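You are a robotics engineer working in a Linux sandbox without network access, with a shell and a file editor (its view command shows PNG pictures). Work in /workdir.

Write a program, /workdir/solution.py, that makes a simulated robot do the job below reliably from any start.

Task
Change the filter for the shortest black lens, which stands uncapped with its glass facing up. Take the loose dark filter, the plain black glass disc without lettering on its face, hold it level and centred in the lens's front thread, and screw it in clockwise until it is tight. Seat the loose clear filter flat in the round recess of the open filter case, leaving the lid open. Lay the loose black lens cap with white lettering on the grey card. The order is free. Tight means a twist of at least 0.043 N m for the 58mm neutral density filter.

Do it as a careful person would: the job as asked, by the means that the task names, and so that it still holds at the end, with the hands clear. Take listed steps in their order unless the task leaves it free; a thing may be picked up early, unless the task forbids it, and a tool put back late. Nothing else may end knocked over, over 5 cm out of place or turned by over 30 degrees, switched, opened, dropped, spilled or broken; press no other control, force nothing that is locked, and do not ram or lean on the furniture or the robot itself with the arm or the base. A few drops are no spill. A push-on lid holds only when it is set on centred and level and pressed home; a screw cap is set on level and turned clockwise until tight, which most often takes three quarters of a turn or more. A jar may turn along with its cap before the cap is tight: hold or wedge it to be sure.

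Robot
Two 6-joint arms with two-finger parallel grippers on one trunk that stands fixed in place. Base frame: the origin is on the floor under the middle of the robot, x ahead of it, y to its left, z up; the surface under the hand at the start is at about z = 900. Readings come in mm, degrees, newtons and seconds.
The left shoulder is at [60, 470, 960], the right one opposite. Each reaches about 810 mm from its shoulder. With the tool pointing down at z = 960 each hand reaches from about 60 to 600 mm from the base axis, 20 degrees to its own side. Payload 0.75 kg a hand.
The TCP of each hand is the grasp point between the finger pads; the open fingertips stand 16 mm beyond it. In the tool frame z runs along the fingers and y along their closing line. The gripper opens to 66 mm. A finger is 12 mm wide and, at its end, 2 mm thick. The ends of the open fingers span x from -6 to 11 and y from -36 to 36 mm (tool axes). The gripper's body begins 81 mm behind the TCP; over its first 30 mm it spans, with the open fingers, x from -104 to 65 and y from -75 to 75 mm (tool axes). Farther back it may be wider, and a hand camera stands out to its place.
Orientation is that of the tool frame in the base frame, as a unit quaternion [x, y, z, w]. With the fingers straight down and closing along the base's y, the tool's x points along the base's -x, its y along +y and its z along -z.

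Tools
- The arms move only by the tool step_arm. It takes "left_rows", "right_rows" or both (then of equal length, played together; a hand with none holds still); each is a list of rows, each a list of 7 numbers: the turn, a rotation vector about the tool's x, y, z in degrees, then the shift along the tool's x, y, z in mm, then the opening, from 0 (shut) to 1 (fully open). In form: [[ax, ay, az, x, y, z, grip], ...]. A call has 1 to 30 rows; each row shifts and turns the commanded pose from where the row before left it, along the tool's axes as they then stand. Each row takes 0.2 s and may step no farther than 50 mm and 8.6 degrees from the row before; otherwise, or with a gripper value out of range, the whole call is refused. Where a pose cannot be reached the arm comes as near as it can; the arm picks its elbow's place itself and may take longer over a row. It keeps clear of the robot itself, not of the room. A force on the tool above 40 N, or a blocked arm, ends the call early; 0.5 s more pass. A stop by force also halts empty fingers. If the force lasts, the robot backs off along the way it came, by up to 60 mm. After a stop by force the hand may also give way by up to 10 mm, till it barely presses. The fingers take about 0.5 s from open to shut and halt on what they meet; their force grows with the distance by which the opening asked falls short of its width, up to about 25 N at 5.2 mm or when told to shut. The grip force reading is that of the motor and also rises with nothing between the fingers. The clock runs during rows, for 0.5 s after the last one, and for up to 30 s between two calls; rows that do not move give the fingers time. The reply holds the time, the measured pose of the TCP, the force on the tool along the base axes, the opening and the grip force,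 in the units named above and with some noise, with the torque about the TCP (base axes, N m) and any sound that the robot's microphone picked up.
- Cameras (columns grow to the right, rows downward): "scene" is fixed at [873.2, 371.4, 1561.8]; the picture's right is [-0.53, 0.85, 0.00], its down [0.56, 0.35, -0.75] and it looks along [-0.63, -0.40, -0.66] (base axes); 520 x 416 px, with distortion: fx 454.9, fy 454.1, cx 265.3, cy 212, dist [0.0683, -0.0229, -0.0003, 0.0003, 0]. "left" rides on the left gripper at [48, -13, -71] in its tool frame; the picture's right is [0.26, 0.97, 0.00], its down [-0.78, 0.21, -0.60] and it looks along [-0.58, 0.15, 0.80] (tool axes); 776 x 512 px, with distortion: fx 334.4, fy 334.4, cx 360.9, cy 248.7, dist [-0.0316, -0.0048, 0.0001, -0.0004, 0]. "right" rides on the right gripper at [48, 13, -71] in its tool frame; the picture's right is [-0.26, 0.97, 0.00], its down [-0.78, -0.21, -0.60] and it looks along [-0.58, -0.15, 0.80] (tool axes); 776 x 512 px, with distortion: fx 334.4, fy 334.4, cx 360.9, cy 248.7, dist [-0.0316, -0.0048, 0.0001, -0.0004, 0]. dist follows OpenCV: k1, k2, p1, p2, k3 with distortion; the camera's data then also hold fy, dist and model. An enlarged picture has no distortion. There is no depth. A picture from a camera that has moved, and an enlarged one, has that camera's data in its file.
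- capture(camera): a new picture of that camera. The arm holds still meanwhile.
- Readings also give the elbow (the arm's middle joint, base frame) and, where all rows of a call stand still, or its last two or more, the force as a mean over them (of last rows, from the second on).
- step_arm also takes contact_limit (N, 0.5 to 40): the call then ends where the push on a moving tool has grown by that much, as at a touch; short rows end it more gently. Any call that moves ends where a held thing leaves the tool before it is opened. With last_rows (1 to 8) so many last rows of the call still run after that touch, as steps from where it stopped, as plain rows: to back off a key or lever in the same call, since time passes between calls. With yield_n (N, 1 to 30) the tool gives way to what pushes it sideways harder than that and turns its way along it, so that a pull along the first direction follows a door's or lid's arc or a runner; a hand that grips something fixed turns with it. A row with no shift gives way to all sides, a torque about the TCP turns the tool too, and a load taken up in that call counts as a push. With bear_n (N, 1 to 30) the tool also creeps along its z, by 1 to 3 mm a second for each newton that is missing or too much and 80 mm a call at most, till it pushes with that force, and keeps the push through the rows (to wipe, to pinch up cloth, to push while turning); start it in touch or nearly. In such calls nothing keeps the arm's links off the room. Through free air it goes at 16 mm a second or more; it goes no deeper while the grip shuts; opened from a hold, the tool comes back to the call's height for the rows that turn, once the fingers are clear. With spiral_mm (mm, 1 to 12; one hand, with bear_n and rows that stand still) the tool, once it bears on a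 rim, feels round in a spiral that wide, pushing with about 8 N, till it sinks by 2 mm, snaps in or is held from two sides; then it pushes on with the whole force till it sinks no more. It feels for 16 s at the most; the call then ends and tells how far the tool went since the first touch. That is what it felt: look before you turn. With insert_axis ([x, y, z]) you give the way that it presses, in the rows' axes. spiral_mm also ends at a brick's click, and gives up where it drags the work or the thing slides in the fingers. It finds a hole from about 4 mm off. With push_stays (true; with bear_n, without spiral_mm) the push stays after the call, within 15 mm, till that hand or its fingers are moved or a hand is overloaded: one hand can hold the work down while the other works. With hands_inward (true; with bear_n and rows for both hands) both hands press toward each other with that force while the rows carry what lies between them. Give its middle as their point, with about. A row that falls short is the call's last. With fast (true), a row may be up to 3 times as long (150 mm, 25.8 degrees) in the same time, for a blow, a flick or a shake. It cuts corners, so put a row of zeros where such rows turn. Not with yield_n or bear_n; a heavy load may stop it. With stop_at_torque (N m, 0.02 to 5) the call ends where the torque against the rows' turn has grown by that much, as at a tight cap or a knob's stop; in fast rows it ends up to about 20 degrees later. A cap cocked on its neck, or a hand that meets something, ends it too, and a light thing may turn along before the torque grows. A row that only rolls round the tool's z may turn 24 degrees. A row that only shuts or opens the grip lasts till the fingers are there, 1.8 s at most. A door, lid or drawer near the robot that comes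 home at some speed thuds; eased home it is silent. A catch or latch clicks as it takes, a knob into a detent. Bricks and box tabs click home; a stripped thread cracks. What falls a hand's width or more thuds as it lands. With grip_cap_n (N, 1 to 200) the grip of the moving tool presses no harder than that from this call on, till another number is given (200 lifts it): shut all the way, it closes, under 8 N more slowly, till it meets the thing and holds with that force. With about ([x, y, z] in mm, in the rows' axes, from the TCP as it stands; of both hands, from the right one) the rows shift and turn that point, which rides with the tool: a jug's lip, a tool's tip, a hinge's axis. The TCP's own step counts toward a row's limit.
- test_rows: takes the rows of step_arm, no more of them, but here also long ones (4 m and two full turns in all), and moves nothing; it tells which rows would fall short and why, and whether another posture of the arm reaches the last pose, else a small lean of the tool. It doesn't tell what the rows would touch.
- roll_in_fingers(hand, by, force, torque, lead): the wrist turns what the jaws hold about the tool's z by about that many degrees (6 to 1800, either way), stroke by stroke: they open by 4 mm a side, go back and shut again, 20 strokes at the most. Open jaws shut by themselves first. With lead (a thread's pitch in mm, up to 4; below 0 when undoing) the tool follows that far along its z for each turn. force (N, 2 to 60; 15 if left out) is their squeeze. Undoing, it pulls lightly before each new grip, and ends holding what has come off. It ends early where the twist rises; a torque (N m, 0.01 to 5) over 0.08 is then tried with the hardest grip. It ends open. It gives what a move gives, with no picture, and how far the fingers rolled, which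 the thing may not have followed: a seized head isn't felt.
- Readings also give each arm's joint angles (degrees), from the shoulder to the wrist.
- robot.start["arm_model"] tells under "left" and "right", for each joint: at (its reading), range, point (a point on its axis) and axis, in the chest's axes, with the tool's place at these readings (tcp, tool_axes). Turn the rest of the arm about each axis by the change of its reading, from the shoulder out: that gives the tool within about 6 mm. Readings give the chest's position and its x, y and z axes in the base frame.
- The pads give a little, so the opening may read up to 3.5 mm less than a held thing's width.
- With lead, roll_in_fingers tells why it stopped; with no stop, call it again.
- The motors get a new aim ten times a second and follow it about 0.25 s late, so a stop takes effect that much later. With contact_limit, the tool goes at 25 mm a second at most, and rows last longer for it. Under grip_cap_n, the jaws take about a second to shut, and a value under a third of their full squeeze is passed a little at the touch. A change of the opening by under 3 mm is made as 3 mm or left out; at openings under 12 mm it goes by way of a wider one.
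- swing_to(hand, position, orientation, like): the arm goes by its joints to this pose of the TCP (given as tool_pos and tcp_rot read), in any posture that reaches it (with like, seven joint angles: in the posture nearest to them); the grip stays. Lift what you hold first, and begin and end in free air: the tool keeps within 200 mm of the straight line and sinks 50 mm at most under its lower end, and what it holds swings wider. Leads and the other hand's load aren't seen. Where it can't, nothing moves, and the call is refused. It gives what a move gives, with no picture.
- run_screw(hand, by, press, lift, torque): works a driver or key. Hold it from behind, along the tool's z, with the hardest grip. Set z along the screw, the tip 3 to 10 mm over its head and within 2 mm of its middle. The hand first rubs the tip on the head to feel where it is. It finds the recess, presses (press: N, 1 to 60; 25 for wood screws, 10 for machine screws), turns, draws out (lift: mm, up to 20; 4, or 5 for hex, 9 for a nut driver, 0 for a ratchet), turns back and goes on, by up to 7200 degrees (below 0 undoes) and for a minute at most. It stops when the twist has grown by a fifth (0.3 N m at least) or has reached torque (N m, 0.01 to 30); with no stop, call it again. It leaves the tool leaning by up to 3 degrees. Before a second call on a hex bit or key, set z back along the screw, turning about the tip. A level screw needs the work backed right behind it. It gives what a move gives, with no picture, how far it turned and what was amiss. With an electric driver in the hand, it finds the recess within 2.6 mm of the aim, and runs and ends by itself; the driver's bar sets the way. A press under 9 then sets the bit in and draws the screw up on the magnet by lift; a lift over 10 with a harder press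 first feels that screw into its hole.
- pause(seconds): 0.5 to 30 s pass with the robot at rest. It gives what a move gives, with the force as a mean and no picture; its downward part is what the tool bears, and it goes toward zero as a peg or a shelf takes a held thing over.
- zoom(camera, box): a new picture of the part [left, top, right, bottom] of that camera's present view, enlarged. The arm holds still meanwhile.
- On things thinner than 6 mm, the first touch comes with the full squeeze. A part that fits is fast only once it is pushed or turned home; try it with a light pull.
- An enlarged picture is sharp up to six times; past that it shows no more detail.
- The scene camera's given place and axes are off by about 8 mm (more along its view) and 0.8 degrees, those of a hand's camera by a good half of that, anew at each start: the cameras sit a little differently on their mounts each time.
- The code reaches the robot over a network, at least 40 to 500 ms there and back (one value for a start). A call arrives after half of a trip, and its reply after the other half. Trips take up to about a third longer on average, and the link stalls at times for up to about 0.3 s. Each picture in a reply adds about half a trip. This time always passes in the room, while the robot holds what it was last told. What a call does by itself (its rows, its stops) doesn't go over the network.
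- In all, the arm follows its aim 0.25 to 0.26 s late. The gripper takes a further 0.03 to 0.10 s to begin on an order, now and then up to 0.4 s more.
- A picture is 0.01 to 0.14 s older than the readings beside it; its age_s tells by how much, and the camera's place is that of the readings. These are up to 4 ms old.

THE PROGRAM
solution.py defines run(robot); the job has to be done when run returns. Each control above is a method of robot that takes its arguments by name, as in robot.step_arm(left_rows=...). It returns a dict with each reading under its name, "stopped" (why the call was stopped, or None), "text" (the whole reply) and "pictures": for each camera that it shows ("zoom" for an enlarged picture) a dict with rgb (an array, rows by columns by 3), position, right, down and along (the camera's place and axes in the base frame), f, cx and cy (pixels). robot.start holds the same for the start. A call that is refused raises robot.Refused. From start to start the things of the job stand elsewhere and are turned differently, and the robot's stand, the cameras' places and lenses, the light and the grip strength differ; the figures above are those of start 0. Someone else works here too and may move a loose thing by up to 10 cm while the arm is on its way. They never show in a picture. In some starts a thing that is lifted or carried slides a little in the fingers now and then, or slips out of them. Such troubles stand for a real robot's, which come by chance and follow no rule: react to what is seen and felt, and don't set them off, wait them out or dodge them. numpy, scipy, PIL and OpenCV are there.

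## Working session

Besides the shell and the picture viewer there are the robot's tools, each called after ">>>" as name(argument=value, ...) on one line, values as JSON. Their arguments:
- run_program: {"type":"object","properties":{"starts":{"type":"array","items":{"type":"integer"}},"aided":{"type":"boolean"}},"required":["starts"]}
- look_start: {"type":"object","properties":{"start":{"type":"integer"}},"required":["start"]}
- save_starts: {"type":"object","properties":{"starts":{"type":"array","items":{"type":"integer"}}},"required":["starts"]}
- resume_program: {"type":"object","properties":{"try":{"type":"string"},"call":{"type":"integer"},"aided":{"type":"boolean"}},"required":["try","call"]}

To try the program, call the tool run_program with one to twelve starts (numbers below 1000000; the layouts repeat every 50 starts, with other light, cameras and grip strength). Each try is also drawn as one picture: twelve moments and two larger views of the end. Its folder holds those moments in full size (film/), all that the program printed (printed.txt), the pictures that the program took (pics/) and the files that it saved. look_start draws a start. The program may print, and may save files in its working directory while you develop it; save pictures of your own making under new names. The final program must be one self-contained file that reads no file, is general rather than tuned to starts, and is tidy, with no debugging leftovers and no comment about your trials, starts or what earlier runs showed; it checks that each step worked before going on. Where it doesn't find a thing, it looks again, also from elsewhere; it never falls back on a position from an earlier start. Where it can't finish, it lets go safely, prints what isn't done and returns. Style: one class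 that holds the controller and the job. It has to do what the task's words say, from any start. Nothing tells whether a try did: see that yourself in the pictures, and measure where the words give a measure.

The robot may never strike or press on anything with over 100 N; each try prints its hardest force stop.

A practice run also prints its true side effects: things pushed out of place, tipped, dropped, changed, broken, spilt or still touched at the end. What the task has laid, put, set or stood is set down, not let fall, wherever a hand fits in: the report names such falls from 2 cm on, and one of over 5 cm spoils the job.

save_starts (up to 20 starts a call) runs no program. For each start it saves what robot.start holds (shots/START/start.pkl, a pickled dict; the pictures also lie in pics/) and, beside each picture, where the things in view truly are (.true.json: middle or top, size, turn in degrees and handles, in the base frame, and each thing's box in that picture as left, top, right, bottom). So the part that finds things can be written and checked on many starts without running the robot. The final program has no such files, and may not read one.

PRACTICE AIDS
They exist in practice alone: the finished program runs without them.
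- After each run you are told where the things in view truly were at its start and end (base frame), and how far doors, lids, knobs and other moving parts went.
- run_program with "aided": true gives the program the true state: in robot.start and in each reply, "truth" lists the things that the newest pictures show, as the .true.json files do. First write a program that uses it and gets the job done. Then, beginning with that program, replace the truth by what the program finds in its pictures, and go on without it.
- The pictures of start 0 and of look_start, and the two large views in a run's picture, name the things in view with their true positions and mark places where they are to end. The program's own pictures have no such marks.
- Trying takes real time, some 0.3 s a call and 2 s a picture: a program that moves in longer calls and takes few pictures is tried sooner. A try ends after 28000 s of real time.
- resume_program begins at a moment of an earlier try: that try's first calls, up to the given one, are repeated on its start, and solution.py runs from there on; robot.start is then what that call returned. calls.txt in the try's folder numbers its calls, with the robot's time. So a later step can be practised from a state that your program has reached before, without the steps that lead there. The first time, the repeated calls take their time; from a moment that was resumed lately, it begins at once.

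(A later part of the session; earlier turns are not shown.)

```bash
cd /workdir; sed -n 1,480p dev/p3.py
```

```text
class Setback(Exception):
    """A step didn't go as it should."""


class FilterChange:
    """Moves the arms and does the job."""

    def __init__(self, robot):
        self.robot, self.readings = robot, {}
        self.places = {}                     # where the things on the table were last seen
        self.origins = {}                    # where each disc was picked up
        self.wood = np.zeros(MIDDLE.shape[:2], bool)      # where the table's top has been seen
        self.in_case = False                 # whether the clear filter has been let go over the recess
        self.lens = None                     # the lens's foot, as last measured from close by
        self.screwed = None                  # how far the dark filter has been turned since it was set on
        self.arms = [new_arm(name, robot.start) for name in SIDE]
        self.note(robot.start)

    # ------------------------------------------------------------------------------------- moving

    def note(self, reply):
        self.readings.update(reply)
        for arm in self.arms:
            arm.q = refine(arm, np.array(self.readings[arm.name + "_joint angles"])[JOINTS],
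                           self.readings[arm.name + "_tool_pos"],
                           Rotation.from_quat(self.readings[arm.name + "_tcp_rot"]).as_matrix())
        return reply

    def command(self, arm, aim):
        """Give the joints an absolute command near where they stand; tells why they stopped, if they did."""
        position, axes, _ = forward(arm, aim)
        reply = self.note(self.robot.swing_to(hand=arm.name, position=position.tolist(),
                                              orientation=Rotation.from_matrix(axes).as_quat().tolist(),
                                              like=self.readings[arm.name + "_joint angles"]))
        arm.aim = None if reply["stopped"] else aim
        return reply["stopped"]

    def rest(self, arm, push=0.0, roll=0.0):
        """Put the command in the middle of the joints' friction, where nothing creeps, or push and twist from there."""
        if self.command(arm, arm.q + lead(arm, arm.q) + push * PRESS + roll * arm.spin * np.eye(6)[5]):
            raise Setback(f"the {arm.name} arm doesn't come to rest")

    def play(self, arm, rows, **options):
        """Run rows of six numbers with the arm's present opening; tells why they stopped, if they did."""
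        rows = [[*map(float, row), arm.grip] for row in rows]
        for first in range(0, len(rows), 30):
            reply = self.note(self.robot.step_arm(**{arm.name + "_rows": rows[first:first + 30]}, **options))
            if reply["stopped"]:
                arm.aim = None
                return reply["stopped"]
        return None

    def move(self, arm, position, axes, pace):
        """Go straight to a true pose; tells the way each joint last turned, or None if the move was stopped."""
        if arm.aim is None:
            self.rest(arm)
        arm.parked = False
        path, ways = straight_path(arm, position, axes, pace)
        aims = path + lead(arm, path, ways)
        if np.linalg.norm(position - tool_pose(arm, arm.q)[0]) < 4 and np.abs(path[-1] - arm.q).max() < 3:
            stopped = self.command(arm, aims[-1])
        else:
            poses = [forward(arm, aim) for aim in (arm.aim, *aims)]
            arm.aim = aims[-1]
            stopped = self.play(arm, [row for ends in zip(poses, poses[1:]) for row in rows_between(*ends)] + [np.zeros(6)])
        if arm.held and not self.holds(arm):
            raise Setback(f"the {arm.held.name} has slipped out")
        return None if stopped else ways[-1]

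    def reach(self, arm, tip, axes, within=5.0, pace=25.0, upright=1.4):
        """Bring the fingertips within some mm of a point, or upright times that in height, correcting as needed.

        The less exact the pose has to be, the farther it keeps from the arm's full stretch, where
        friction reads as a force large enough to stop a move.
        """
        position, axes = leaning(arm, tip, axes, np.clip(5 * within, STRETCH, 25))

        def miss_by():
            now, facing = tips(arm)
            return max(np.linalg.norm((now - tip)[:2]), abs(now[2] - tip[2]) / upright,
                       0.7 * np.linalg.norm(turned(facing @ axes.T)))

        trim, hindered = arm.trim, 0
        for attempt in range(30):
            ways = self.move(arm, position, axes, pace)
            if ways is not None:
                learn_lead(arm, ways)
                if miss_by() < within * max(1, attempt / 12):
                    self.rest(arm)
                    if miss_by() < 1.2 * within * max(1, attempt / 12):
                        return
            hindered = hindered + 1 if ways is None or miss_by() > within + 1.5 else 0
            if hindered > 4:
                break
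        arm.trim = trim
        raise Setback("the hand doesn't come to its place")

    def rise(self, arm, height=CRUISE):
        tip, axes = tips(arm)
        if tip[2] < TABLE + height - 10:
            self.reach(arm, on_table(tip, height), axes, pace=15.0)

    def park(self, arm):
        if not arm.parked:
            self.rise(arm)
            self.reach(arm, on_table((250, 470 * SIDE[arm.name]), 210), attitude(0), within=15.0)
            arm.parked = True

    def travel(self, arm, spot, axes, height=CRUISE):
        """Go over a spot, high above all things and with the other arm out of the way."""
        self.park(self.arms[arm is self.arms[0]])
        self.rise(arm)
        self.reach(arm, on_table(spot, height), axes)

    def roll(self, arm, by, pace, **options):
        """Turn the hand clockwise about its own axis; tells how far it went."""
        start, count = arm.q[5], int(abs(by) / pace) + 1
        arm.aim = arm.aim + np.eye(6)[5] * by * arm.spin
        self.play(arm, [[0, 0, by / count, 0, 0, 0]] * count, **options)
        return arm.spin * (arm.q[5] - start)

    def twist(self, arm):
        """The torque that works against a clockwise roll, the wrist's own friction included."""
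        return -Rotation.from_quat(self.readings[arm.name + "_tcp_rot"]).inv().apply(self.readings[arm.name + "_moment"])[2]

    def holds(self, arm):
        """Whether the shut fingers stand a disc's width apart."""
        return arm.grip == 0 and 56.0 < self.readings[arm.name + "_finger_gap"] < 63.5

    def shut(self, arm):
        arm.grip = 0.0
        self.play(arm, np.zeros((7, 6)), grip_cap_n=SQUEEZE)
        if not self.holds(arm):
            raise Setback("the fingers didn't close on the disc")

    def release(self, arm):
        arm.grip, arm.held = 1.0, None
        self.play(arm, np.zeros((4, 6)))

    # ------------------------------------------------------------------------------------ looking

    def remember(self, found, eye, axes):
        """Note where things are; nothing is taken to have jumped farther than someone would move it."""
        for name, fit in found.items():
            spot = on_plane(eye, axes, fit.centre)
            if name not in self.places or np.linalg.norm(spot - self.places[name].spot) < 140:
                side = axes @ fit.axes[:, 0]
                self.places[name] = SimpleNamespace(spot=spot, yaw=np.degrees(np.arctan2(side[1], side[0])))

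    def snap(self, arm, box=None):
        """A picture by a hand's camera, or of a part of its view; it is taken again if the arm was still settling."""
        for _ in range(3):
            reply = self.robot.zoom(camera=arm.name, box=box) if box else self.robot.capture(camera=arm.name)
            pic = picture(reply["pictures"]["zoom" if box else arm.name])
            position, axes, _ = forward(arm, arm.q)
            if abs((position + axes @ arm.eye - pic.eye)[2]) < 0.8:
                break
            self.note(self.robot.pause(seconds=0.5))
        return pic

    def close_up(self, arm, centre, size):
        """An enlarged picture of what lies within size mm of a point in the camera's frame."""
        whole = arm.camera.size
        half = min(size * arm.camera.f[0] / centre[2] / whole[1], 0.49) * whole
        middle = np.clip(pixels(arm.camera, centre), half, whole - half)
        return self.snap(arm, np.append(middle - half, middle + half).astype(int).tolist())

    def look(self, arm):
        pic = self.snap(arm)
        hide_fingers(pic, *camera_mount(arm))
        eye, axes = camera_pose(arm, arm.q)
        found = detect(pic, eye, axes, 450, 1 if arm.calibrated else 4)
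        self.remember(found, eye, axes)
        if arm.calibrated:
            self.wood |= sample(pic.yellow, pixels(pic, (MIDDLE - eye) @ axes)) > 0.5 * np.nanpercentile(pic.yellow, 85)
        return found

    def look_out(self, arm, lookout):
        x, y, yaw = lookout
        self.travel(arm, (x, y * SIDE[arm.name]), attitude(yaw * SIDE[arm.name]), 190)
        self.look(arm)

    def look_at_scene(self, raw, names):
        pic = picture(raw)
        found = detect(pic, pic.eye, pic.axes, 1500, 1)
        self.remember({name: found[name] for name in names if name in found}, pic.eye, pic.axes)

    def spot_of(self, name):
        """Where a thing was last seen; if that isn't known, both hands and the scene camera search."""
        for arm in sorted(self.arms, key=lambda arm: arm.parked):
            for lookout in LOOKOUTS:
                if name not in self.places:
                    self.look_out(arm, lookout)
        if name not in self.places:
            for arm in self.arms:
                self.park(arm)
            self.look_at_scene(self.robot.capture(camera="scene")["pictures"]["scene"], [name])
        if name not in self.places:
            raise Setback(f"the {name} isn't to be found")
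        return self.places[name].spot

    def nearest_arm(self, name):
        spot = self.spot_of(name)
        return min(self.arms, key=lambda arm: distance(arm, spot))

    def locate(self, arm, name):
        """Look at a thing from above, if need be from two more sides, and tell where it is now."""
        spot = self.spot_of(name)
        for swing, short, height in ((0, 0, CRUISE), (25, 70, 160), (-70, 40, 140)):
            yaw = bearing(arm, spot) + swing
            self.travel(arm, spot - (short + RIMS[name].radius) * heading(yaw), attitude(yaw), height)
            if name in self.look(arm):
                return self.places[name].spot
        del self.places[name]
        raise Setback(f"the {name} is no longer where it was")

    def measure(self, arm, shape, spot, frame, slack, least, pic=None, **doubts):
        """Fit a shape that is thought to stand at a spot; least is the share of its outline that has to show."""
        if pic is None:
            eye, axes = camera_pose(arm, arm.q)
            pic = self.close_up(arm, (spot + UP * shape.height - eye) @ axes, shape.radius + slack + 6)
        eye, axes = camera_pose(arm, arm.q)
        fit = fit_outline(pic, shape, (spot - eye) @ axes, axes.T @ frame, slack, **doubts)
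        if fit is None or fit.share < least:
            raise Setback("a thing isn't where it was expected")
        fit.pic, fit.up = pic, axes @ fit.axes[:, 2]
        fit.spot = eye + axes @ fit.centre + shape.height * (fit.up - frame[:, 2])
        return fit

    def survey(self, arm):
        """Calibrate an arm on its own fingertips and on two things that it sees from several sides."""
        marks, seen = [], []
        for lookout in LOOKOUTS:
            self.look_out(arm, lookout)
            marks = [name for name in ("dark", "clear", "case", "cap")
                     if name in self.places and distance(arm, self.places[name].spot) < 610]
            if len(marks) > 1:
                break
        for mark, swing, lean, short, height in VIEWS * 2 * bool(marks):
            if len(seen) >= len(VIEWS) and arm.fingers:
                break
            name = marks[mark % len(marks)]
            spot = self.places[name].spot
            yaw = bearing(arm, spot) + swing
            self.travel(arm, spot - short * heading(yaw), attitude(yaw, lean), height)
            if not arm.fingers:
                eye, gaze = camera_mount(arm)
                arm.fingers = fit_fingers(self.close_up(arm, ([3, 0, 8] - eye) @ gaze, 38), eye, gaze, 12)
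            rough = self.look(arm).get(name)
            if rough:
                pic = self.close_up(arm, rough.centre, RIMS[name].radius + 12)
                fit = fit_outline(pic, RIMS[name], rough.centre, rough.axes, 2.5)
                if fit and fit.share > 0.65:
                    seen.append(SimpleNamespace(name=name, q=arm.q, fit=fit))
        if len(seen) < 4 or not arm.fingers:
            raise Setback(f"the {arm.name} hand saw too little to calibrate itself")
        calibrate(arm, seen)
        self.look_out(arm, LOOKOUTS[0])

    # ----------------------------------------------------------------------------------- planning

    def room(self, points, ignored):
        """How far points are from each thing that is in the way; the case's lid may lie on either side."""
        things = {name: (place.spot, *BULK[name]) for name, place in self.places.items() if name not in ignored}
        for side in (-1, 1) if "case" in things else ():
            things["lid", side] = (things["case"][0] + 78 * side * heading(self.places["case"].yaw), 50, 11)
        return {name: np.maximum(np.linalg.norm((points - spot)[:, :2], axis=1) - radius, points[:, 2] - TABLE - height).min()
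                for name, (spot, radius, height) in things.items()}

    def way_in(self, arm, name, spot, lean, target=None):
        """The attitude with this lean that leaves most room to hold a disc at a spot; None if there is none."""
        options = []
        for swing in range(-150, 151, 15):
            axes = attitude(bearing(arm, spot) + swing, lean)
            position = gripping(name, spot, axes) - TIP * axes[:, 2]
            room = self.room(position + HAND @ axes.T, (name, target, "card"))
            if room.get("lens", 99) > 6:
                options.append((sum(max(25 - gap, 0) ** 2 for gap in room.values()) + 0.1 * abs(swing), position, axes))
        for _, position, axes in sorted(options, key=lambda option: option[0]):
            if joints_for(arm, position + 8 * UP, axes, spare=22) is not None:
                return axes
        return None

    def ways(self, name, spot, target=None):
        """The arms and leans with which a disc can be held at a spot, the most upright first."""
        ways = [(arm, lean) for lean in LEANS for arm in sorted(self.arms, key=lambda arm: distance(arm, spot))
                if self.way_in(arm, name, spot, lean, target) is not None]
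        if not ways:
            raise Setback(f"no hand can hold the {name} there")
        return [(arm, lean) for arm, lean in ways if lean <= ways[0][1] + 8]

    def bare_spot(self, name, givers, takers):
        """A roomy spot on the table where one of the givers can lay a disc for one of the takers, and that giver."""
        bare = cv2.erode(self.wood.astype(np.uint8), cv2.getStructuringElement(cv2.MORPH_ELLIPSE, (9, 9)), borderValue=0)
        rooms = [(min(self.room(spot[None], (name,)).values(), default=99), spot) for spot in MIDDLE[bare > 0]]
        spots = [spot for room, spot in sorted(rooms, key=lambda r: 0.02 * abs(r[1][1]) - min(r[0], 70)) if room > 36]

        def suits(spot, arm, lean):
            axes = attitude(bearing(arm, spot), lean)
            return (joints_for(arm, spot - TIP * axes[:, 2] + 12 * UP, axes, spare=22) is not None
                    and self.way_in(arm, name, spot, lean) is not None)

        for taker in takers:
            for giver in givers:
                for spot in spots:
                    if suits(spot, *giver) and suits(spot, *taker):
                        return spot, giver
        raise Setback(f"there is no free place for the {name}")

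    # ----------------------------------------------------------------------------------- handling

    def grasp(self, arm, name, spot, axes, lean):
        """Close the fingers on a disc that has just been measured."""
        self.reach(arm, gripping(name, spot, axes), axes, within=0.7, pace=5.0)
        self.shut(arm)
        tip, axes = tips(arm)
        arm.held = SimpleNamespace(name=name, lean=lean, foot=(spot - tip) @ axes, frame=axes.T)

    def pick(self, arm, name, lean):
        spot = self.locate(arm, name)
        axes = self.way_in(arm, name, spot, lean)
        if axes is None:
            raise Setback(f"the {name} is out of this hand's reach")
        self.travel(arm, spot, axes)
        self.reach(arm, gripping(name, spot, axes) + UP * (HOVER + 4), axes, within=2.0, pace=15.0)
        fit = self.measure(arm, RIMS[name], spot, np.eye(3), 5, 0.5, tilt=1.0)
        if face_of(fit.pic, fit) not in (name, None):
            del self.places[name]
            raise Setback(f"this is not the {name}")
        self.grasp(arm, name, fit.spot, axes, lean)
        self.origins[name] = self.places.pop(name).spot
        self.rise(arm, 30)
        self.check_hold(arm)

    def fetch(self, name, takers):
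        """Get a disc into the first hand of these (arm, lean) that can take it; if none can, lay it nearer first."""
        for _ in range(2):
            spot = self.spot_of(name)
            for arm, lean in takers:
                if self.way_in(arm, name, spot, lean) is not None:
                    self.pick(arm, name, lean)
                    return arm, lean
            between, (arm, lean) = self.bare_spot(name, self.ways(name, spot), takers)
            self.pick(arm, name, lean)
            self.set_down(arm, between)
        raise Setback(f"the {name} doesn't come within reach")

    def check_hold(self, arm, pic=None):
        """Measure how a disc sits in the fingers."""
        tip, axes = tips(arm)
        held = arm.held
        fit = self.measure(arm, RIMS[held.name], tip + axes @ held.foot, axes @ held.frame, 4, 0.5, pic)
        held.foot = (fit.spot - tip) @ axes
        tilt = np.degrees(np.linalg.norm(np.cross(fit.up @ axes, held.frame[:, 2])))
        if tilt > (9 if held.name == "cap" else 4):
            raise Setback(f"the {held.name} has tipped in the fingers")

    def carry(self, arm, spot, axes, within, pace=5.0, upright=1.4):
        """Bring the foot of the held disc to a spot."""
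        self.reach(arm, spot - axes @ arm.held.foot, axes, within, pace, upright)

    def set_down(self, arm, spot):
        """Lay the held disc on the table or the card."""
        name = arm.held.name
        axes = self.way_in(arm, name, spot, arm.held.lean)
        if axes is None:
            raise Setback(f"there is no way to lay the {name} down")
        self.travel(arm, spot, axes)
        self.carry(arm, spot + UP * 12, axes, 2.5, pace=15.0)
        self.carry(arm, spot + UP * 2, axes, 2.0, pace=3.0)
        self.release(arm)
        self.places[name] = SimpleNamespace(spot=on_table(spot), yaw=0.0)
        self.rise(arm)

    def lower(self, arm):
        """Let the hand sink where it is, till what it holds is borne by something."""
        for _ in range(30):
            height = tips(arm)[0][2]
            self.rest(arm, push=1.6)
            if height - tips(arm)[0][2] < 1.0:
                return

    def recover(self):
        """After a setback, put back what a hand holds, and go up with open fingers."""
        for arm in self.arms:
            if arm.held and self.holds(arm):
                try:
                    self.set_down(arm, self.origins[arm.held.name])
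                except Setback:
                    self.lower(arm)
            arm.held = None
            if arm.grip < 1:
                if self.readings[arm.name + "_finger_gap"] < 50:
                    self.rise(arm)
                self.rest(arm)
                self.release(arm)
            self.rise(arm)

    # ------------------------------------------------------------------------ the cap and the case

    def calibrate_arms(self):
        for arm in self.arms:
            if not arm.calibrated:
                self.survey(arm)

    def lay_cap(self):
        def on_card(spot):
            card = self.places["card"]
            return (np.abs((spot - card.spot) @ turn([0, 0, card.yaw]))[:2] < RIMS["card"].half - 32).all()

        arm = self.nearest_arm("card")
        for _ in range(4):
            top = self.locate(arm, "card") + UP * RIMS["card"].height
            if on_card(self.spot_of("cap")) and on_card(self.locate(arm, "cap")):
                return
            arm, _ = self.fetch("cap", self.ways("cap", top))
            self.set_down(arm, top)
        raise Setback("the cap doesn't lie wholly on the card")

    def measure_case(self, arm, spot, least, **doubts):
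        return self.measure(arm, RIMS["case"], spot, turn([0, 0, self.places["case"].yaw]), 5, least, tilt=0.5, **doubts)

    def set_in_case(self, arm, floor, axes):
        self.carry(arm, floor + UP * 5, axes, 0.8, upright=2.0)
        self.carry(arm, floor + UP * 1.8, axes, 0.4, upright=2.2)
        self.release(arm)
        self.in_case = True
        self.rise(arm, 60)

    def inspect_case(self, arm, spot):
        """The middle of the recess and how far the clear filter is off it, each as seen from two sides."""
        floors, offsets = [], []
        for swing in (60, -60):
            self.reach(arm, on_table(spot, 60), attitude(bearing(arm, spot) + swing), within=4.0)
            case = self.measure_case(arm, spot, 0.55)
            floors.append(case.spot + UP * RIMS["case"].height)
            self.in_case = False
            disc = self.measure(arm, APERTURE, floors[-1], np.eye(3), 6, 0.4, case.pic, tilt=0.02, rise=0.02)
            self.in_case = True
            offsets.append(disc.spot - floors[-1])
        return np.array(floors), np.array(offsets)

    def seat_clear(self):
        spot = self.locate(self.nearest_arm("case"), "case")
        top = UP * RIMS["case"].height
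        takers = self.ways("clear", spot + top, "case")
        arm, lean = takers[0] if self.in_case else self.fetch("clear", takers)
        axes = self.way_in(arm, "clear", spot + top, lean, "case")
        self.travel(arm, spot, axes)
        if not self.in_case:
            self.carry(arm, spot + UP * 14, axes, 1.2, pace=15.0)
            spot = self.measure_case(arm, spot, 0.45, rise=1.0).spot
            self.set_in_case(arm, spot + top, axes)
        for _ in range(4):
            floors, offsets = self.inspect_case(arm, spot)
            if np.linalg.norm(offsets, axis=1).max() < 1.0:
                return
            self.reach(arm, floors.mean(0) + UP * 25, axes, within=2.0)
            floor = self.measure_case(arm, spot, 0.5, rise=1.0).spot + top
            self.grasp(arm, "clear", floor + offsets.mean(0) + UP, axes, lean)
            self.in_case = False
            self.set_in_case(arm, floor, axes)
        raise Setback("the clear filter doesn't sink into the recess")

    # ----------------------------------------------------------------------------------- the lens

    def hover_over_lens(self, arm, way=1):
        """Go just above the lens, with the wrist wound up for a stroke clockwise (way 1) or back; tells that attitude."""
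        mouth, ahead = self.lens + MOUTH, bearing(arm, self.lens)
        q = joints_for(arm, *leaning(arm, mouth, attitude(ahead), STRETCH))
        axes = attitude(ahead + way * STROKE / 2 + arm.spin * q[5])
        self.rise(arm, MOUTH[2] + HOVER + 4)
        self.reach(arm, mouth + UP * (HOVER + 2), axes, within=2.0, pace=10.0, upright=2.0)
        return axes

    def measure_lens(self, arm):
        """Measure anew where the lens stands, while the dark filter hides a part of it."""
        fit = self.measure(arm, RIMS["lens"], self.lens, np.eye(3), 6, 0.42, tilt=0.02, rise=0.02)
```

```bash
cd /workdir; sed -n 481,1100p dev/p3.py
```

```text
        self.lens = fit.spot
        return fit

    def inspect_dark(self, arm):
        """How deep the dark filter seems to sit in the lens; None if it sits askew."""
        lens = self.measure_lens(arm)
        if lens.share > 0.85:
            self.screwed = None
            raise Setback("the dark filter isn't on the lens")
        ring = self.measure(arm, RIMS["dark"], self.lens + MOUTH, np.eye(3), 5, 0.4, lens.pic, tilt=1.0)
        offset = ring.spot - self.lens - MOUTH
        return None if np.linalg.norm(offset[:2]) > 0.9 else -offset[2]

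    def over_rim(self, arm):
        """The fingertips' height over the lens's rim; if they touch it, they turn the lens and not the filter."""
        return (tips(arm)[0] - self.lens - MOUTH)[2]

    def grip_dark(self, arm, axes):
        self.reach(arm, self.lens + MOUTH + UP * 3.0, axes, within=0.9, pace=3.0, upright=1.0)
        self.shut(arm)

    def run_in(self, arm):
        """Turn the gripped filter by a stroke, and let go."""
        self.rest(arm, PUSH)
        self.screwed += self.roll(arm, min(STROKE, THREAD - self.screwed), 11.5, stop_at_torque=0.06)
        self.rest(arm)
        excess = distance(arm, self.lens) - EASY_REACH
        if excess > 8 and (self.inspect_dark(arm) or 0) > 0.7:
            tip, axes = tips(arm)
            self.reach(arm, tip - min(excess, 35) * heading(bearing(arm, tip)), axes, within=2.5, pace=4.0)
            self.rest(arm, PUSH)
            self.rest(arm)
            self.lens[:2] += (tips(arm)[0] - tip)[:2]
        self.release(arm)

    def tighten(self, arm):
        """Turn the gripped filter bit by bit, and let go; tells whether it has stood the twist that counts as tight."""
        firm = 0
        for step in range(int(STROKE / 10)):
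            if step % 6 == 0:
                self.rest(arm, PUSH + np.clip((self.screwed - THREAD - 40) / 300, 0, 0.6), roll=0.5)
            self.screwed += self.roll(arm, 10, 4.0)
            if self.over_rim(arm) < 0.7:
                break
            firm = firm + 1 if self.twist(arm) > TIGHT else 0
            if firm == 2:
                break
        self.rest(arm, roll=0.6)
        self.release(arm)
        return firm == 2

    def set_on_lens(self, arm):
        """Set the held filter level and centred on the lens's thread, and give it its first stroke."""
        axes = self.hover_over_lens(arm)
        self.check_hold(arm, self.measure_lens(arm).pic)
        self.carry(arm, self.lens + MOUTH + UP * 7, axes, 1.2, upright=2.0)
        self.carry(arm, self.lens + MOUTH + UP * 1.5, axes, 0.7, upright=2.4)
        arm.held, self.screwed = None, 0.0
        self.run_in(arm)

    def take_off_lens(self, arm):
        """Undo a filter that hasn't caught the thread as it should, and keep it in the hand."""
        while self.screwed > -20:
            self.release(arm)
            self.grip_dark(arm, self.hover_over_lens(arm, -1))
            self.rest(arm, PUSH)
            self.roll(arm, -STROKE, 11.5)
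            self.rest(arm)
            self.screwed -= STROKE
        tip, axes = tips(arm)
        arm.held = SimpleNamespace(name="dark", lean=0, foot=(self.lens + MOUTH - tip) @ axes, frame=axes.T)
        self.screwed = None

    def screw_in_dark(self):
        arm = self.nearest_arm("lens")
        spot = self.locate(arm, "lens")
        if self.screwed is None:
            self.lens = spot
            self.hover_over_lens(arm)
            self.lens = self.measure(arm, RIMS["lens"], spot, np.eye(3), 4, 0.7, tilt=1.0, rise=1.0).spot
            self.fetch("dark", [(arm, 0)])
            self.travel(arm, self.lens, attitude(bearing(arm, self.lens)))
            self.set_on_lens(arm)
        else:
            self.lens = np.append(spot[:2], self.lens[2])
        tight = False
        for _ in range(12):
            axes = self.hover_over_lens(arm)
            depth = self.inspect_dark(arm)
            self.places["lens"].spot = on_table(self.lens)
            if depth is None or (self.screwed > 600 and depth < 0.6) or (tight and depth < 1.0):
                self.take_off_lens(arm)
                self.set_on_lens(arm)
                tight = False
            elif tight:
                return
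            elif self.screwed < THREAD - 50:
                self.grip_dark(arm, axes)
                self.run_in(arm)
            else:
                self.grip_dark(arm, axes)
                tight = self.tighten(arm)
        raise Setback("the dark filter doesn't get tight")

    # ------------------------------------------------------------------------------------ the job

    def clear_away(self):
        for arm in self.arms:
            self.park(arm)

    def run(self):
        self.look_at_scene(self.robot.start["pictures"]["scene"], ("lens", "case", "card"))
        for task, step in (("calibrate the arms", self.calibrate_arms), ("lay the cap on the card", self.lay_cap),
                           ("seat the clear filter in the case", self.seat_clear),
                           ("screw in the dark filter", self.screw_in_dark), ("take the hands away", self.clear_away)):
            for _ in range(6):
                try:
                    self.recover()
                    step()
                    break
                except (Setback, self.robot.Refused, np.linalg.LinAlgError) as setback:
                    print(f"Trying to {task}: {setback}")
            else:
                print(f"Not done: {task}")


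def run(robot):
    FilterChange(robot).run()
```

>>> run_program(starts=[0,5,44], aided=true)

```text
start 0: the program ran to its end; ended at 3744 s after 1751 calls; force stops 0; side effects: none; picture: runs/029_start0/film.png
truly, at the start (base frame, mm): standard prime lens middle [380.0, -120.0, 936.0], turned -90.0 degrees; 58mm UV filter middle [405.0, 121.0, 903.0], turned 66.0 degrees; 58mm UV filter case top [511.0, 247.0, 903.0], turned -131.0 degrees; standard prime front cap middle [284.0, -168.0, 904.0], turned -169.0 degrees; plastic grey card middle [530.0, -71.0, 901.0], turned 84.0 degrees; standard lens focus ring middle [380.0, -120.0, 949.0], turned to 0.0 degrees (shut 0.0, open 110.0); standard prime rear cap middle [380.0, -120.0, 907.0], turned -90.0 degrees; 58mm neutral density filter middle [450.0, -220.0, 903.0], turned -90.0 degrees; 58mm UV filter case lid middle [451.0, 298.0, 905.0], turned to 175.0 degrees (shut 0.0, open 175.0); 58mm UV filter case middle [511.0, 247.0, 904.0], turned -131.0 degrees
truly, at the end (base frame, mm): standard prime lens middle [355.0, -129.0, 936.0], turned -63.0 degrees; 58mm UV filter middle [511.0, 247.0, 907.0], turned 160.0 degrees; 58mm UV filter case top [511.0, 247.0, 903.0], turned -132.0 degrees; standard prime front cap middle [530.0, -72.0, 906.0], turned 164.0 degrees; plastic grey card middle [530.0, -71.0, 901.0], turned 84.0 degrees; 58mm UV filter case lid middle [452.0, 300.0, 905.0], turned to 175.0 degrees (shut 0.0, open 175.0); standard prime focus switch middle [376.0, -161.0, 931.0], slid to 0.0 (shut 0.0, open 4.0); 58mm neutral density filter middle [355.0, -129.0, 965.0], turned -117.0 degrees; 58mm UV filter case middle [511.0, 247.0, 904.0], turned -132.0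 degrees; standard lens focus ring middle [355.0, -129.0, 949.0], turned to 0.0 degrees (shut 0.0, open 110.0); standard prime rear cap middle [355.0, -129.0, 907.0], turned -63.0 degrees
truly, parts that move: standard lens focus ring turns from 0 (shut) to 110 (open) degrees: 0 at the start, 0 to 0 on the way, 0 at the end; 58mm UV filter case lid turns from 0 (shut) to 175 (open) degrees: 175 at the start, 175 to 175 on the way, 175 at the end; 58mm polarizing filter case lid turns from 0 (shut) to 175 (open) degrees: -0 at the start, -0 to -0 on the way, -0 at the end; 58mm polarizer ring turns from 0 (shut) to 360 (open) degrees: 0 at the start, 0 to 0 on the way, 0 at the end; 82mm UV filter case lid turns from 0 (shut) to 175 (open) degrees: -0 at the start, -0 to -0 on the way, -0 at the end; 58mm neutral density filter case lid turns from 0 (shut) to 175 (open) degrees: -0 at the start, -0 to -0 on the way, -0 at the end; 77mm polarizing filter case lid turns from 0 (shut) to 175 (open) degrees: -0 at the start, -0 to -0 on the way, -0 at the end; 77mm polarizer ring turns from 0 (shut) to 360 (open) degrees: -0 at the start, -0 to -0 on the way, -0 at the end
Trying to seat the clear filter in the case: a thing isn't where it was expected
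Trying to seat the clear filter in the case: the clear isn't to be found
Trying to seat the clear filter in the case: the clear isn't to be found
Trying to seat the clear filter in the case: the clear isn't to be found
Trying to seat the clear filter in the case: the clear isn't to be found
Trying to seat the clear filter in the case: the clear isn't to be found
Not done: seat the clear filter in the case
Trying to screw in the dark filter: a thing isn't where it was expected
Trying to screw in the dark filter: the dark filter doesn't get tight
Trying to screw in the dark filter: the dark filter doesn't get tight

start 5: the program ran to its end; ended at 1886 s after 808 calls; force stops 0; side effects: none; picture: runs/029_start5/film.png
truly, at the start (base frame, mm): standard prime lens middle [380.0, -20.0, 936.0], turned -90.0 degrees; 58mm UV filter middle [383.0, 161.0, 903.0], turned 119.0 degrees; 58mm UV filter case top [539.0, 259.0, 903.0], turned 117.0 degrees; standard prime front cap middle [272.0, -144.0, 904.0], turned 51.0 degrees; plastic grey card middle [514.0, 94.0, 901.0], turned -114.0 degrees; standard lens focus ring middle [380.0, -20.0, 949.0], turned to 0.0 degrees (shut 0.0, open 110.0); standard prime rear cap middle [380.0, -20.0, 907.0], turned -90.0 degrees; 58mm neutral density filter middle [450.0, -120.0, 903.0], turned -90.0 degrees; 58mm UV filter case middle [539.0, 259.0, 904.0], turned 117.0 degrees; 58mm UV filter case lid middle [609.0, 295.0, 905.0], turned to 175.0 degrees (shut 0.0, open 175.0); 58mm neutral density filter case lid middle [650.0, -127.0, 922.0], turned to -0.0 degrees (shut 0.0, open 175.0); 58mm neutral density filter case middle [652.0, -126.0, 913.0], turned -71.0 degrees
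truly, at the end (base frame, mm): standard prime lens middle [357.0, -55.0, 936.0], turned -50.0 degrees; 58mm UV filter middle [539.0, 259.0, 907.0], turned 139.0 degrees; 58mm UV filter case top [540.0, 259.0, 903.0], turned 117.0 degrees; standard prime front cap middle [512.0, 94.0, 906.0], turned 25.0 degrees; plastic grey card middle [514.0, 94.0, 901.0], turned -114.0 degrees; 58mm UV filter case middle [540.0, 259.0, 904.0], turned 117.0 degrees
truly, parts that move: standard lens focus ring turns from 0 (shut) to 110 (open) degrees: 0 at the start, 0 to 0 on the way, 0 at the end; 58mm UV filter case lid turns from 0 (shut) to 175 (open) degrees: 175 at the start, 175 to 175 on the way, 175 at the end; 58mm neutral density filter case lid turns from 0 (shut) to 175 (open) degrees: -0 at the start, -0 to -0 on the way, -0 at the end; 58mm polarizing filter case lid turns from 0 (shut) to 175 (open) degrees: -0 at the start, -0 to -0 on the way, -0 at the end; 58mm polarizer ring turns from 0 (shut) to 360 (open) degrees: 0 at the start, 0 to 0 on the way, 0 at the end; 82mm UV filter case lid turns from 0 (shut) to 175 (open) degrees: -0 at the start, -0 to -0 on the way, -0 at the end; 77mm polarizing filter case lid turns from 0 (shut) to 175 (open) degrees: -0 at the start, -0 to -0 on the way, -0 at the end; 77mm polarizer ring turns from 0 (shut) to 360 (open) degrees: -0 at the start, -0 to -0 on the way, -0 at the end
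Trying to seat the clear filter in the case: a thing isn't where it was expected
Trying to seat the clear filter in the case: the clear isn't to be found
Trying to seat the clear filter in the case: the clear isn't to be found
Trying to seat the clear filter in the case: the clear isn't to be found
Trying to seat the clear filter in the case: the clear isn't to be found
Trying to seat the clear filter in the case: the clear isn't to be found
Not done: seat the clear filter in the case
Trying to screw in the dark filter: the dark has slipped out

start 44: the program ran to its end; ended at 3399 s after 1467 calls; force stops 0; side effects: none; picture: runs/029_start44/film.png
truly, at the start (base frame, mm): standard prime lens middle [380.0, 80.0, 936.0], turned -90.0 degrees; 58mm UV filter middle [372.0, 279.0, 903.0], turned -84.0 degrees; 58mm UV filter case top [381.0, 446.0, 903.0], turned -39.0 degrees; standard prime front cap middle [289.0, -141.0, 904.0], turned 45.0 degrees; plastic grey card middle [613.0, 160.0, 901.0], turned 13.0 degrees; 58mm UV filter case lid middle [331.0, 385.0, 905.0], turned to 175.0 degrees (shut 0.0, open 175.0); standard lens focus ring middle [380.0, 80.0, 949.0], turned to 0.0 degrees (shut 0.0, open 110.0); 58mm UV filter case middle [381.0, 446.0, 904.0], turned -39.0 degrees; standard prime rear cap middle [380.0, 80.0, 907.0], turned -90.0 degrees; 58mm neutral density filter middle [450.0, -20.0, 903.0], turned -90.0 degrees
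truly, at the end (base frame, mm): standard prime lens middle [365.0, 104.0, 936.0], turned -13.0 degrees; 58mm UV filter middle [381.0, 447.0, 907.0], turned -58.0 degrees; 58mm UV filter case top [381.0, 446.0, 903.0], turned -40.0 degrees; standard prime front cap middle [614.0, 161.0, 906.0], turned 49.0 degrees; plastic grey card middle [613.0, 160.0, 901.0], turned 13.0 degrees; 58mm UV filter case lid middle [330.0, 385.0, 905.0], turned to 175.0 degrees (shut 0.0, open 175.0); 58mm UV filter case middle [381.0, 446.0, 904.0], turned -40.0 degrees; 58mm neutral density filter middle [365.0, 104.0, 965.0], turned -79.0 degrees; standard lens focus ring middle [365.0, 104.0, 949.0], turned to 0.0 degrees (shut 0.0, open 110.0); standard prime rear cap middle [365.0, 104.0, 907.0], turned -13.0 degrees; standard prime focus switch middle [402.0, 100.0, 931.0], slid to 0.0 (shut 0.0, open 4.0)
truly, parts that move: 58mm UV filter case lid turns from 0 (shut) to 175 (open) degrees: 175 at the start, 175 to 175 on the way, 175 at the end; standard lens focus ring turns from 0 (shut) to 110 (open) degrees: 0 at the start, 0 to 0 on the way, 0 at the end; 58mm neutral density filter case lid turns from 0 (shut) to 175 (open) degrees: -0 at the start, -0 to -0 on the way, -0 at the end; 77mm polarizing filter case lid turns from 0 (shut) to 175 (open) degrees: -0 at the start, -0 to -0 on the way, -0 at the end; 77mm polarizer ring turns from 0 (shut) to 360 (open) degrees: -0 at the start, -0 to -0 on the way, -0 at the end; 58mm polarizing filter case lid turns from 0 (shut) to 175 (open) degrees: -0 at the start, -0 to -0 on the way, -0 at the end; 58mm polarizer ring turns from 0 (shut) to 360 (open) degrees: 0 at the start, 0 to 0 on the way, 0 at the end; 77mm UV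 filter case lid turns from 0 (shut) to 175 (open) degrees: -0 at the start, -0 to -0 on the way, -0 at the end
Trying to lay the cap on the card: a thing isn't where it was expected
Trying to seat the clear filter in the case: a thing isn't where it was expected
Trying to seat the clear filter in the case: the clear isn't to be found
Trying to seat the clear filter in the case: the clear isn't to be found
Trying to seat the clear filter in the case: the clear isn't to be found
Trying to seat the clear filter in the case: the clear isn't to be found
Trying to seat the clear filter in the case: the clear isn't to be found
Not done: seat the clear filter in the case
Trying to screw in the dark filter: the dark filter doesn't get tight
```

```bash
cd /workdir; cat dev/tr.sh; grep -n "" runs/029_start0/trace.txt | grep -v " look " | cut -c1-210 | sed -n 1,75p
```

```text
# tr.sh run start from to : compact trace
awk -v a=$3 -v b=$4 '$1>=a && $1<=b' /workdir/runs/$1_start$2/trace.txt | grep -v "^ *[0-9]* t *[0-9]* *\(look\|grasp\)" | sed 's/  */ /g; s/\[ /[/g; s/\. \]/]/g' | cut -c1-${5:-190}
12: 46 t  73 survey left [46] ->  [-0.   0.5 -0.5 -1.6  4.  -1.   0.4 -0.3  0.   0.   0.  -1.4  1.5  0.5 -4.7 -0.   0.1 -0.1]
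22: 84 t 139 survey right [38] ->  [-0.  -0.3 -0.4  4.2 -0.6 -0.1  0.2  0.2 -0.   0.  -0.  -2.   2.2  0.3 -5.6 -0.3 -0.4 -0.3]
24: 89 t 146  locate right card [5] -> [523.5 -58.6 900. ] 
26: 92 t 150   locate right cap [3] -> [ 280.1 -160.8  900. ] 
27: 97 t 158   measure right cap [ 280.1 -160.8  900. ] [1] -> fit [ 279.79 -160.97  898.77] up [-2.06 -1.93] sh 0.75 cap[284, -168]/-169/0/900
28:102 t 165    shut right [1] ->  tip [ 282.4 -157.4  903.9] tilt [11.6 16. ] q5 1 gap 59.0 Fz -0.2 tw 0.040
29:102 t 165   grasp right cap [ 279.8 -161.   898.8] [5] ->  tip [ 282.4 -157.4  903.9] tilt [11.6 16. ] q5 1 gap 59.0 Fz -0.2 tw 0.040
30:105 t 168    measure right cap [ 279.9 -160.5  926.7] [1] -> fit [ 279.59 -160.53  926.76] up [-2.15 -2.92] sh 0.61 cap[284, -167]/-168/1/928
31:105 t 168   check_hold right [1] ->  foot [6.13 0.3  3.22]
32:105 t 168  pick right cap 20 [16] ->  
33:111 t 180   carry right [523.5 -58.6 914. ]  [2] ->  tip [528.  -55.7 922.1] tilt [17.8  9.1] q5 18 gap 59.0 Fz -3.0 tw 0.041
34:113 t 183   carry right [523.5 -58.6 904. ]  [2] ->  tip [527.7 -57.  908. ] tilt [17.4  8.8] q5 18 gap 59.0 Fz -4.9 tw 0.062
35:114 t 185   release right [1] ->  tip [527.6 -56.8 908.3] tilt [17.4  8.9] q5 18 gap 66.0 Fz -2.7 tw 0.057
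36:116 t 189  set_down right [523.5 -58.6 902. ] [11] ->  
38:119 t 192  locate right card [3] -> [523.6 -58.1 900. ] 
40:122 t 196  locate right cap [3] -> [524.8 -57.7 900. ] 
41:122 t 196 lay_cap [38] ->  
43:128 t 210  locate left case [6] -> [501.1 251.9 900. ] 
45:131 t 214   locate left clear [3] -> [395.7 125.1 900. ] 
46:136 t 223   measure left clear [395.7 125.1 900. ] [1] -> fit [395.55 125.24 899.93] up [0.18 0.17] sh 1.00 clear[405, 121]/66/0/900
47:140 t 230    shut left [1] ->  tip [394.3 122.  903.5] tilt [0.2 0.1] q5 -74 gap 58.7 Fz -0.3 tw -0.029
48:140 t 230   grasp left clear [395.6 125.2 899.9] [4] ->  tip [394.3 122.  903.5] tilt [0.2 0.1] q5 -74 gap 58.7 Fz -0.3 tw -0.029
49:143 t 232    measure left clear [395.6 125.3 925.6] [1] -> fit [396.34 125.3  925.9 ] up [0.07 0.25] sh 0.98 clear[405, 121]/66/0/926
50:143 t 232   check_hold left [1] ->  foot [3.69 0.03 3.25]
51:143 t 232  pick left clear 0 [15] ->  
52:149 t 245  carry left [501.1 251.9 914. ]  [2] ->  tip [504.4 249.6 917.8] tilt [0.2 0.1] q5 1 gap 58.7 Fz 0.1 tw -0.013
53:150 t 245  measure left case [501.1 251.9 900. ] [1] -> fit [501.79 252.21 900.42] up [-0.12 -0.12] sh 0.51 clear[511, 246]/160/0/914 case[511, 247]/-131/0/900
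54:152 t 247  carry left [501.8 252.2 908.4]  [2] ->  tip [505.  250.5 912.1] tilt [ 0.1 -0.1] q5 1 gap 58.7 Fz 2.7 tw -0.005
55:156 t 251  carry left [501.8 252.2 905.2]  [4] ->  tip [505.1 250.7 908.1] tilt [0. 0.] q5 1 gap 58.7 Fz -3.9 tw -0.015
56:157 t 252  release left [1] ->  tip [505.1 250.7 908.1] tilt [0. 0.] q5 1 gap 66.0 Fz 3.2 tw 0.009
57:162 t 260   measure left case [501.8 252.2 900.4] [1] -> fit [500.81 252.62 899.92] up [-0.34 -0.28] sh 0.90 clear[512, 247]/160/1/903 case[511, 247]/-131/0/900
58:162 t 260   measure left shape [500.8 252.6 902.9] [0] -> fit [500.58 250.68 902.92] up [0. 0.] sh 0.46 clear[512, 247]/160/1/903 case[511, 247]/-131/0/900
59:165 t 266   measure left case [501.8 252.2 900.4] [1] -> fit [500.82 252.3  899.94] up [ 0.14 -0.1 ] sh 0.89 clear[512, 247]/160/1/903 case[511, 247]/-131/0/900
60:165 t 266   measure left shape [500.8 252.3 902.9] [0] -> fit [501.81 252.52 902.94] up [-0.  0.] sh 0.43 clear[512, 247]/160/1/903 case[511, 247]/-131/0/900
61:165 t 266  inspect_case left [501.8 252.2 900.4] [6] -> [[500.81, 252.62, 902.92], [500.82, 252.3, 902.94]] [[-0.24, -1.94, -0.0], [0.98, 0.22, 0.0]] 
62:168 t 271  measure left case [501.8 252.2 900.4] [1] -> fit [501.53 252.34 900.08] up [-0.   -0.37] sh 0.82 clear[512, 247]/160/1/903 case[511, 247]/-131/0/900
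63:172 t 277   shut left [1] ->  tip [504.6 250.5 907.1] tilt [-0.  0.] q5 1 gap 58.7 Fz -0.1 tw 0.025
64:172 t 277  grasp left clear [501.9 251.5 904.1] [4] ->  tip [504.6 250.5 907.1] tilt [-0.  0.] q5 1 gap 58.7 Fz -0.1 tw 0.025
65:177 t 282  carry left [501.5 252.3 908.1]  [5] ->  tip [504.6 251.2 910.4] tilt [ 0.2 -0.1] q5 1 gap 58.7 Fz -4.1 tw 0.018
66:180 t 285  carry left [501.5 252.3 904.9]  [3] ->  tip [504.6 251.3 907.7] tilt [-0.  0.] q5 1 gap 58.7 Fz -0.4 tw 0.035
67:181 t 286  release left [1] ->  tip [504.5 251.3 907.8] tilt [-0.1  0. ] q5 1 gap 66.0 Fz 0.5 tw 0.009
68:186 t 293   measure left case [501.8 252.2 900.4] [1] -> fit [500.83 252.41 900.02] up [-0.23 -0.26] sh 0.86 clear[511, 247]/160/0/903 case[511, 247]/-132/0/900
69:186 t 293   measure left shape [500.8 252.4 903. ] [0] -> fit [499.54 251.   903.02] up [0. 0.] sh 0.41 clear[511, 247]/160/0/903 case[511, 247]/-132/0/900
70:189 t 300   measure left case [501.8 252.2 900.4] [1] -> fit [500.9  252.   899.86] up [ 0.19 -0.06] sh 0.90 clear[511, 247]/160/0/903 case[511, 247]/-132/0/900
71:189 t 300   measure left shape [500.9 252.  902.9] [0] -> !! a thing isn't where it was expected clear[511, 247]/160/0/903 case[511, 247]/-132/0/900
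72:189 t 300  inspect_case left [501.8 252.2 900.4] [6] -> !! a thing isn't where it was expected 
73:189 t 300 seat_clear [67] -> !! a thing isn't where it was expected 
75:194 t 307  locate left case [3] -> [500.4 252.2 900. ] 
86:231 t 385 seat_clear [40] -> !! the clear isn't to be found 
88:234 t 391  locate left case [3] -> [500.7 252.1 900. ] 
99:271 t 469 seat_clear [40] -> !! the clear isn't to be found 
101:274 t 475  locate left case [3] -> [500.3 252.2 900. ] 
112:311 t 553 seat_clear [40] -> !! the clear isn't to be found 
114:314 t 559  locate left case [3] -> [500.6 251.9 900. ] 
125:351 t 637 seat_clear [40] -> !! the clear isn't to be found 
127:354 t 644  locate left case [3] -> [500.4 252.  900. ] 
138:391 t 721 seat_clear [40] -> !! the clear isn't to be found 
140:394 t 728  locate right lens [3] -> [ 375. -110.  900.] 
141:399 t 739  measure right lens [ 375. -110.  900.] [1] -> fit [ 375.5  -110.11  899.86] up [0.03 0.07] sh 0.92 lens[380, -120]/-90/0/908
143:405 t 750   locate right dark [6] -> [ 447.4 -208.4  900. ] 
144:410 t 759   measure right dark [ 447.4 -208.4  900. ] [1] -> fit [ 447.67 -208.29  899.92] up [ 0.36 -0.44] sh 1.00 dark[450, -220]/-90/0/900
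145:414 t 766    shut right [1] ->  tip [ 447.9 -208.   904.2] tilt [-0.1 -0.2] q5 -59 gap 58.7 Fz -0.2 tw 0.007
146:414 t 766   grasp right dark [ 447.7 -208.3  899.9] [4] ->  tip [ 447.9 -208.   904.2] tilt [-0.1 -0.2] q5 -59 gap 58.7 Fz -0.2 tw 0.007
147:417 t 768    measure right dark [ 448.3 -207.7  925.6] [1] -> fit [ 448.52 -207.77  925.87] up [ 0.06 -0.51] sh 0.90 dark[451, -219]/-90/0/926
148:417 t 768   check_hold right [1] ->  foot [0.38 0.01 3.95]
149:417 t 768  pick right dark 0 [18] ->  
150:425 t 784   measure right lens [ 375.5 -110.1  899.9] [1] -> fit [ 375.34 -109.69  899.86] up [0. 0.] sh 0.74 dark[380, -121]/30/1/977 lens[380, -120]/-90/0/908
151:425 t 784    measure right dark [ 375.9 -110.3  977. ] [0] -> fit [ 375.91 -110.37  977.02] up [0.7  0.67] sh 0.77 dark[380, -121]/30/1/977 lens[380, -120]/-90/0/908
152:425 t 784   check_hold right shape [0] ->  foot [0.34 0.02 3.94]
153:427 t 787   carry right [ 375.3 -109.7  969.9]  [2] ->  tip [ 375.7 -109.3  975.1] tilt [0.2 0.1] q5 -165 gap 58.7 Fz 0.9 tw 0.015
154:429 t 789   carry right [ 375.3 -109.7  964.4]  [2] ->  tip [ 374.7 -110.2  968.3] tilt [-0. -0.] q5 -165 gap 58.7 Fz -6.1 tw -0.013
155:431 t 797    roll right 330 11.5 [1] -> 329.5 tip [ 374.7 -110.8  965.7] tilt [-0.3 -0.2] q5 165 gap 58.7 Fz 7.6 tw 0.034 lens[379, -121]/-91/0/908 dark[379, -121]/60/0/962
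156:433 t 799    release right [1] ->  tip [ 374.5 -110.9  966.1] tilt [-0.3 -0.3] q5 165 gap 66.0 Fz -4.1 tw -0.021 lens[379, -121]/-91/0/908 dark[379, -121]/60/0/962
157:433 t 799   run_in right [4] ->  329.5318668916441
158:433 t 799  set_on_lens right [12] ->  
```

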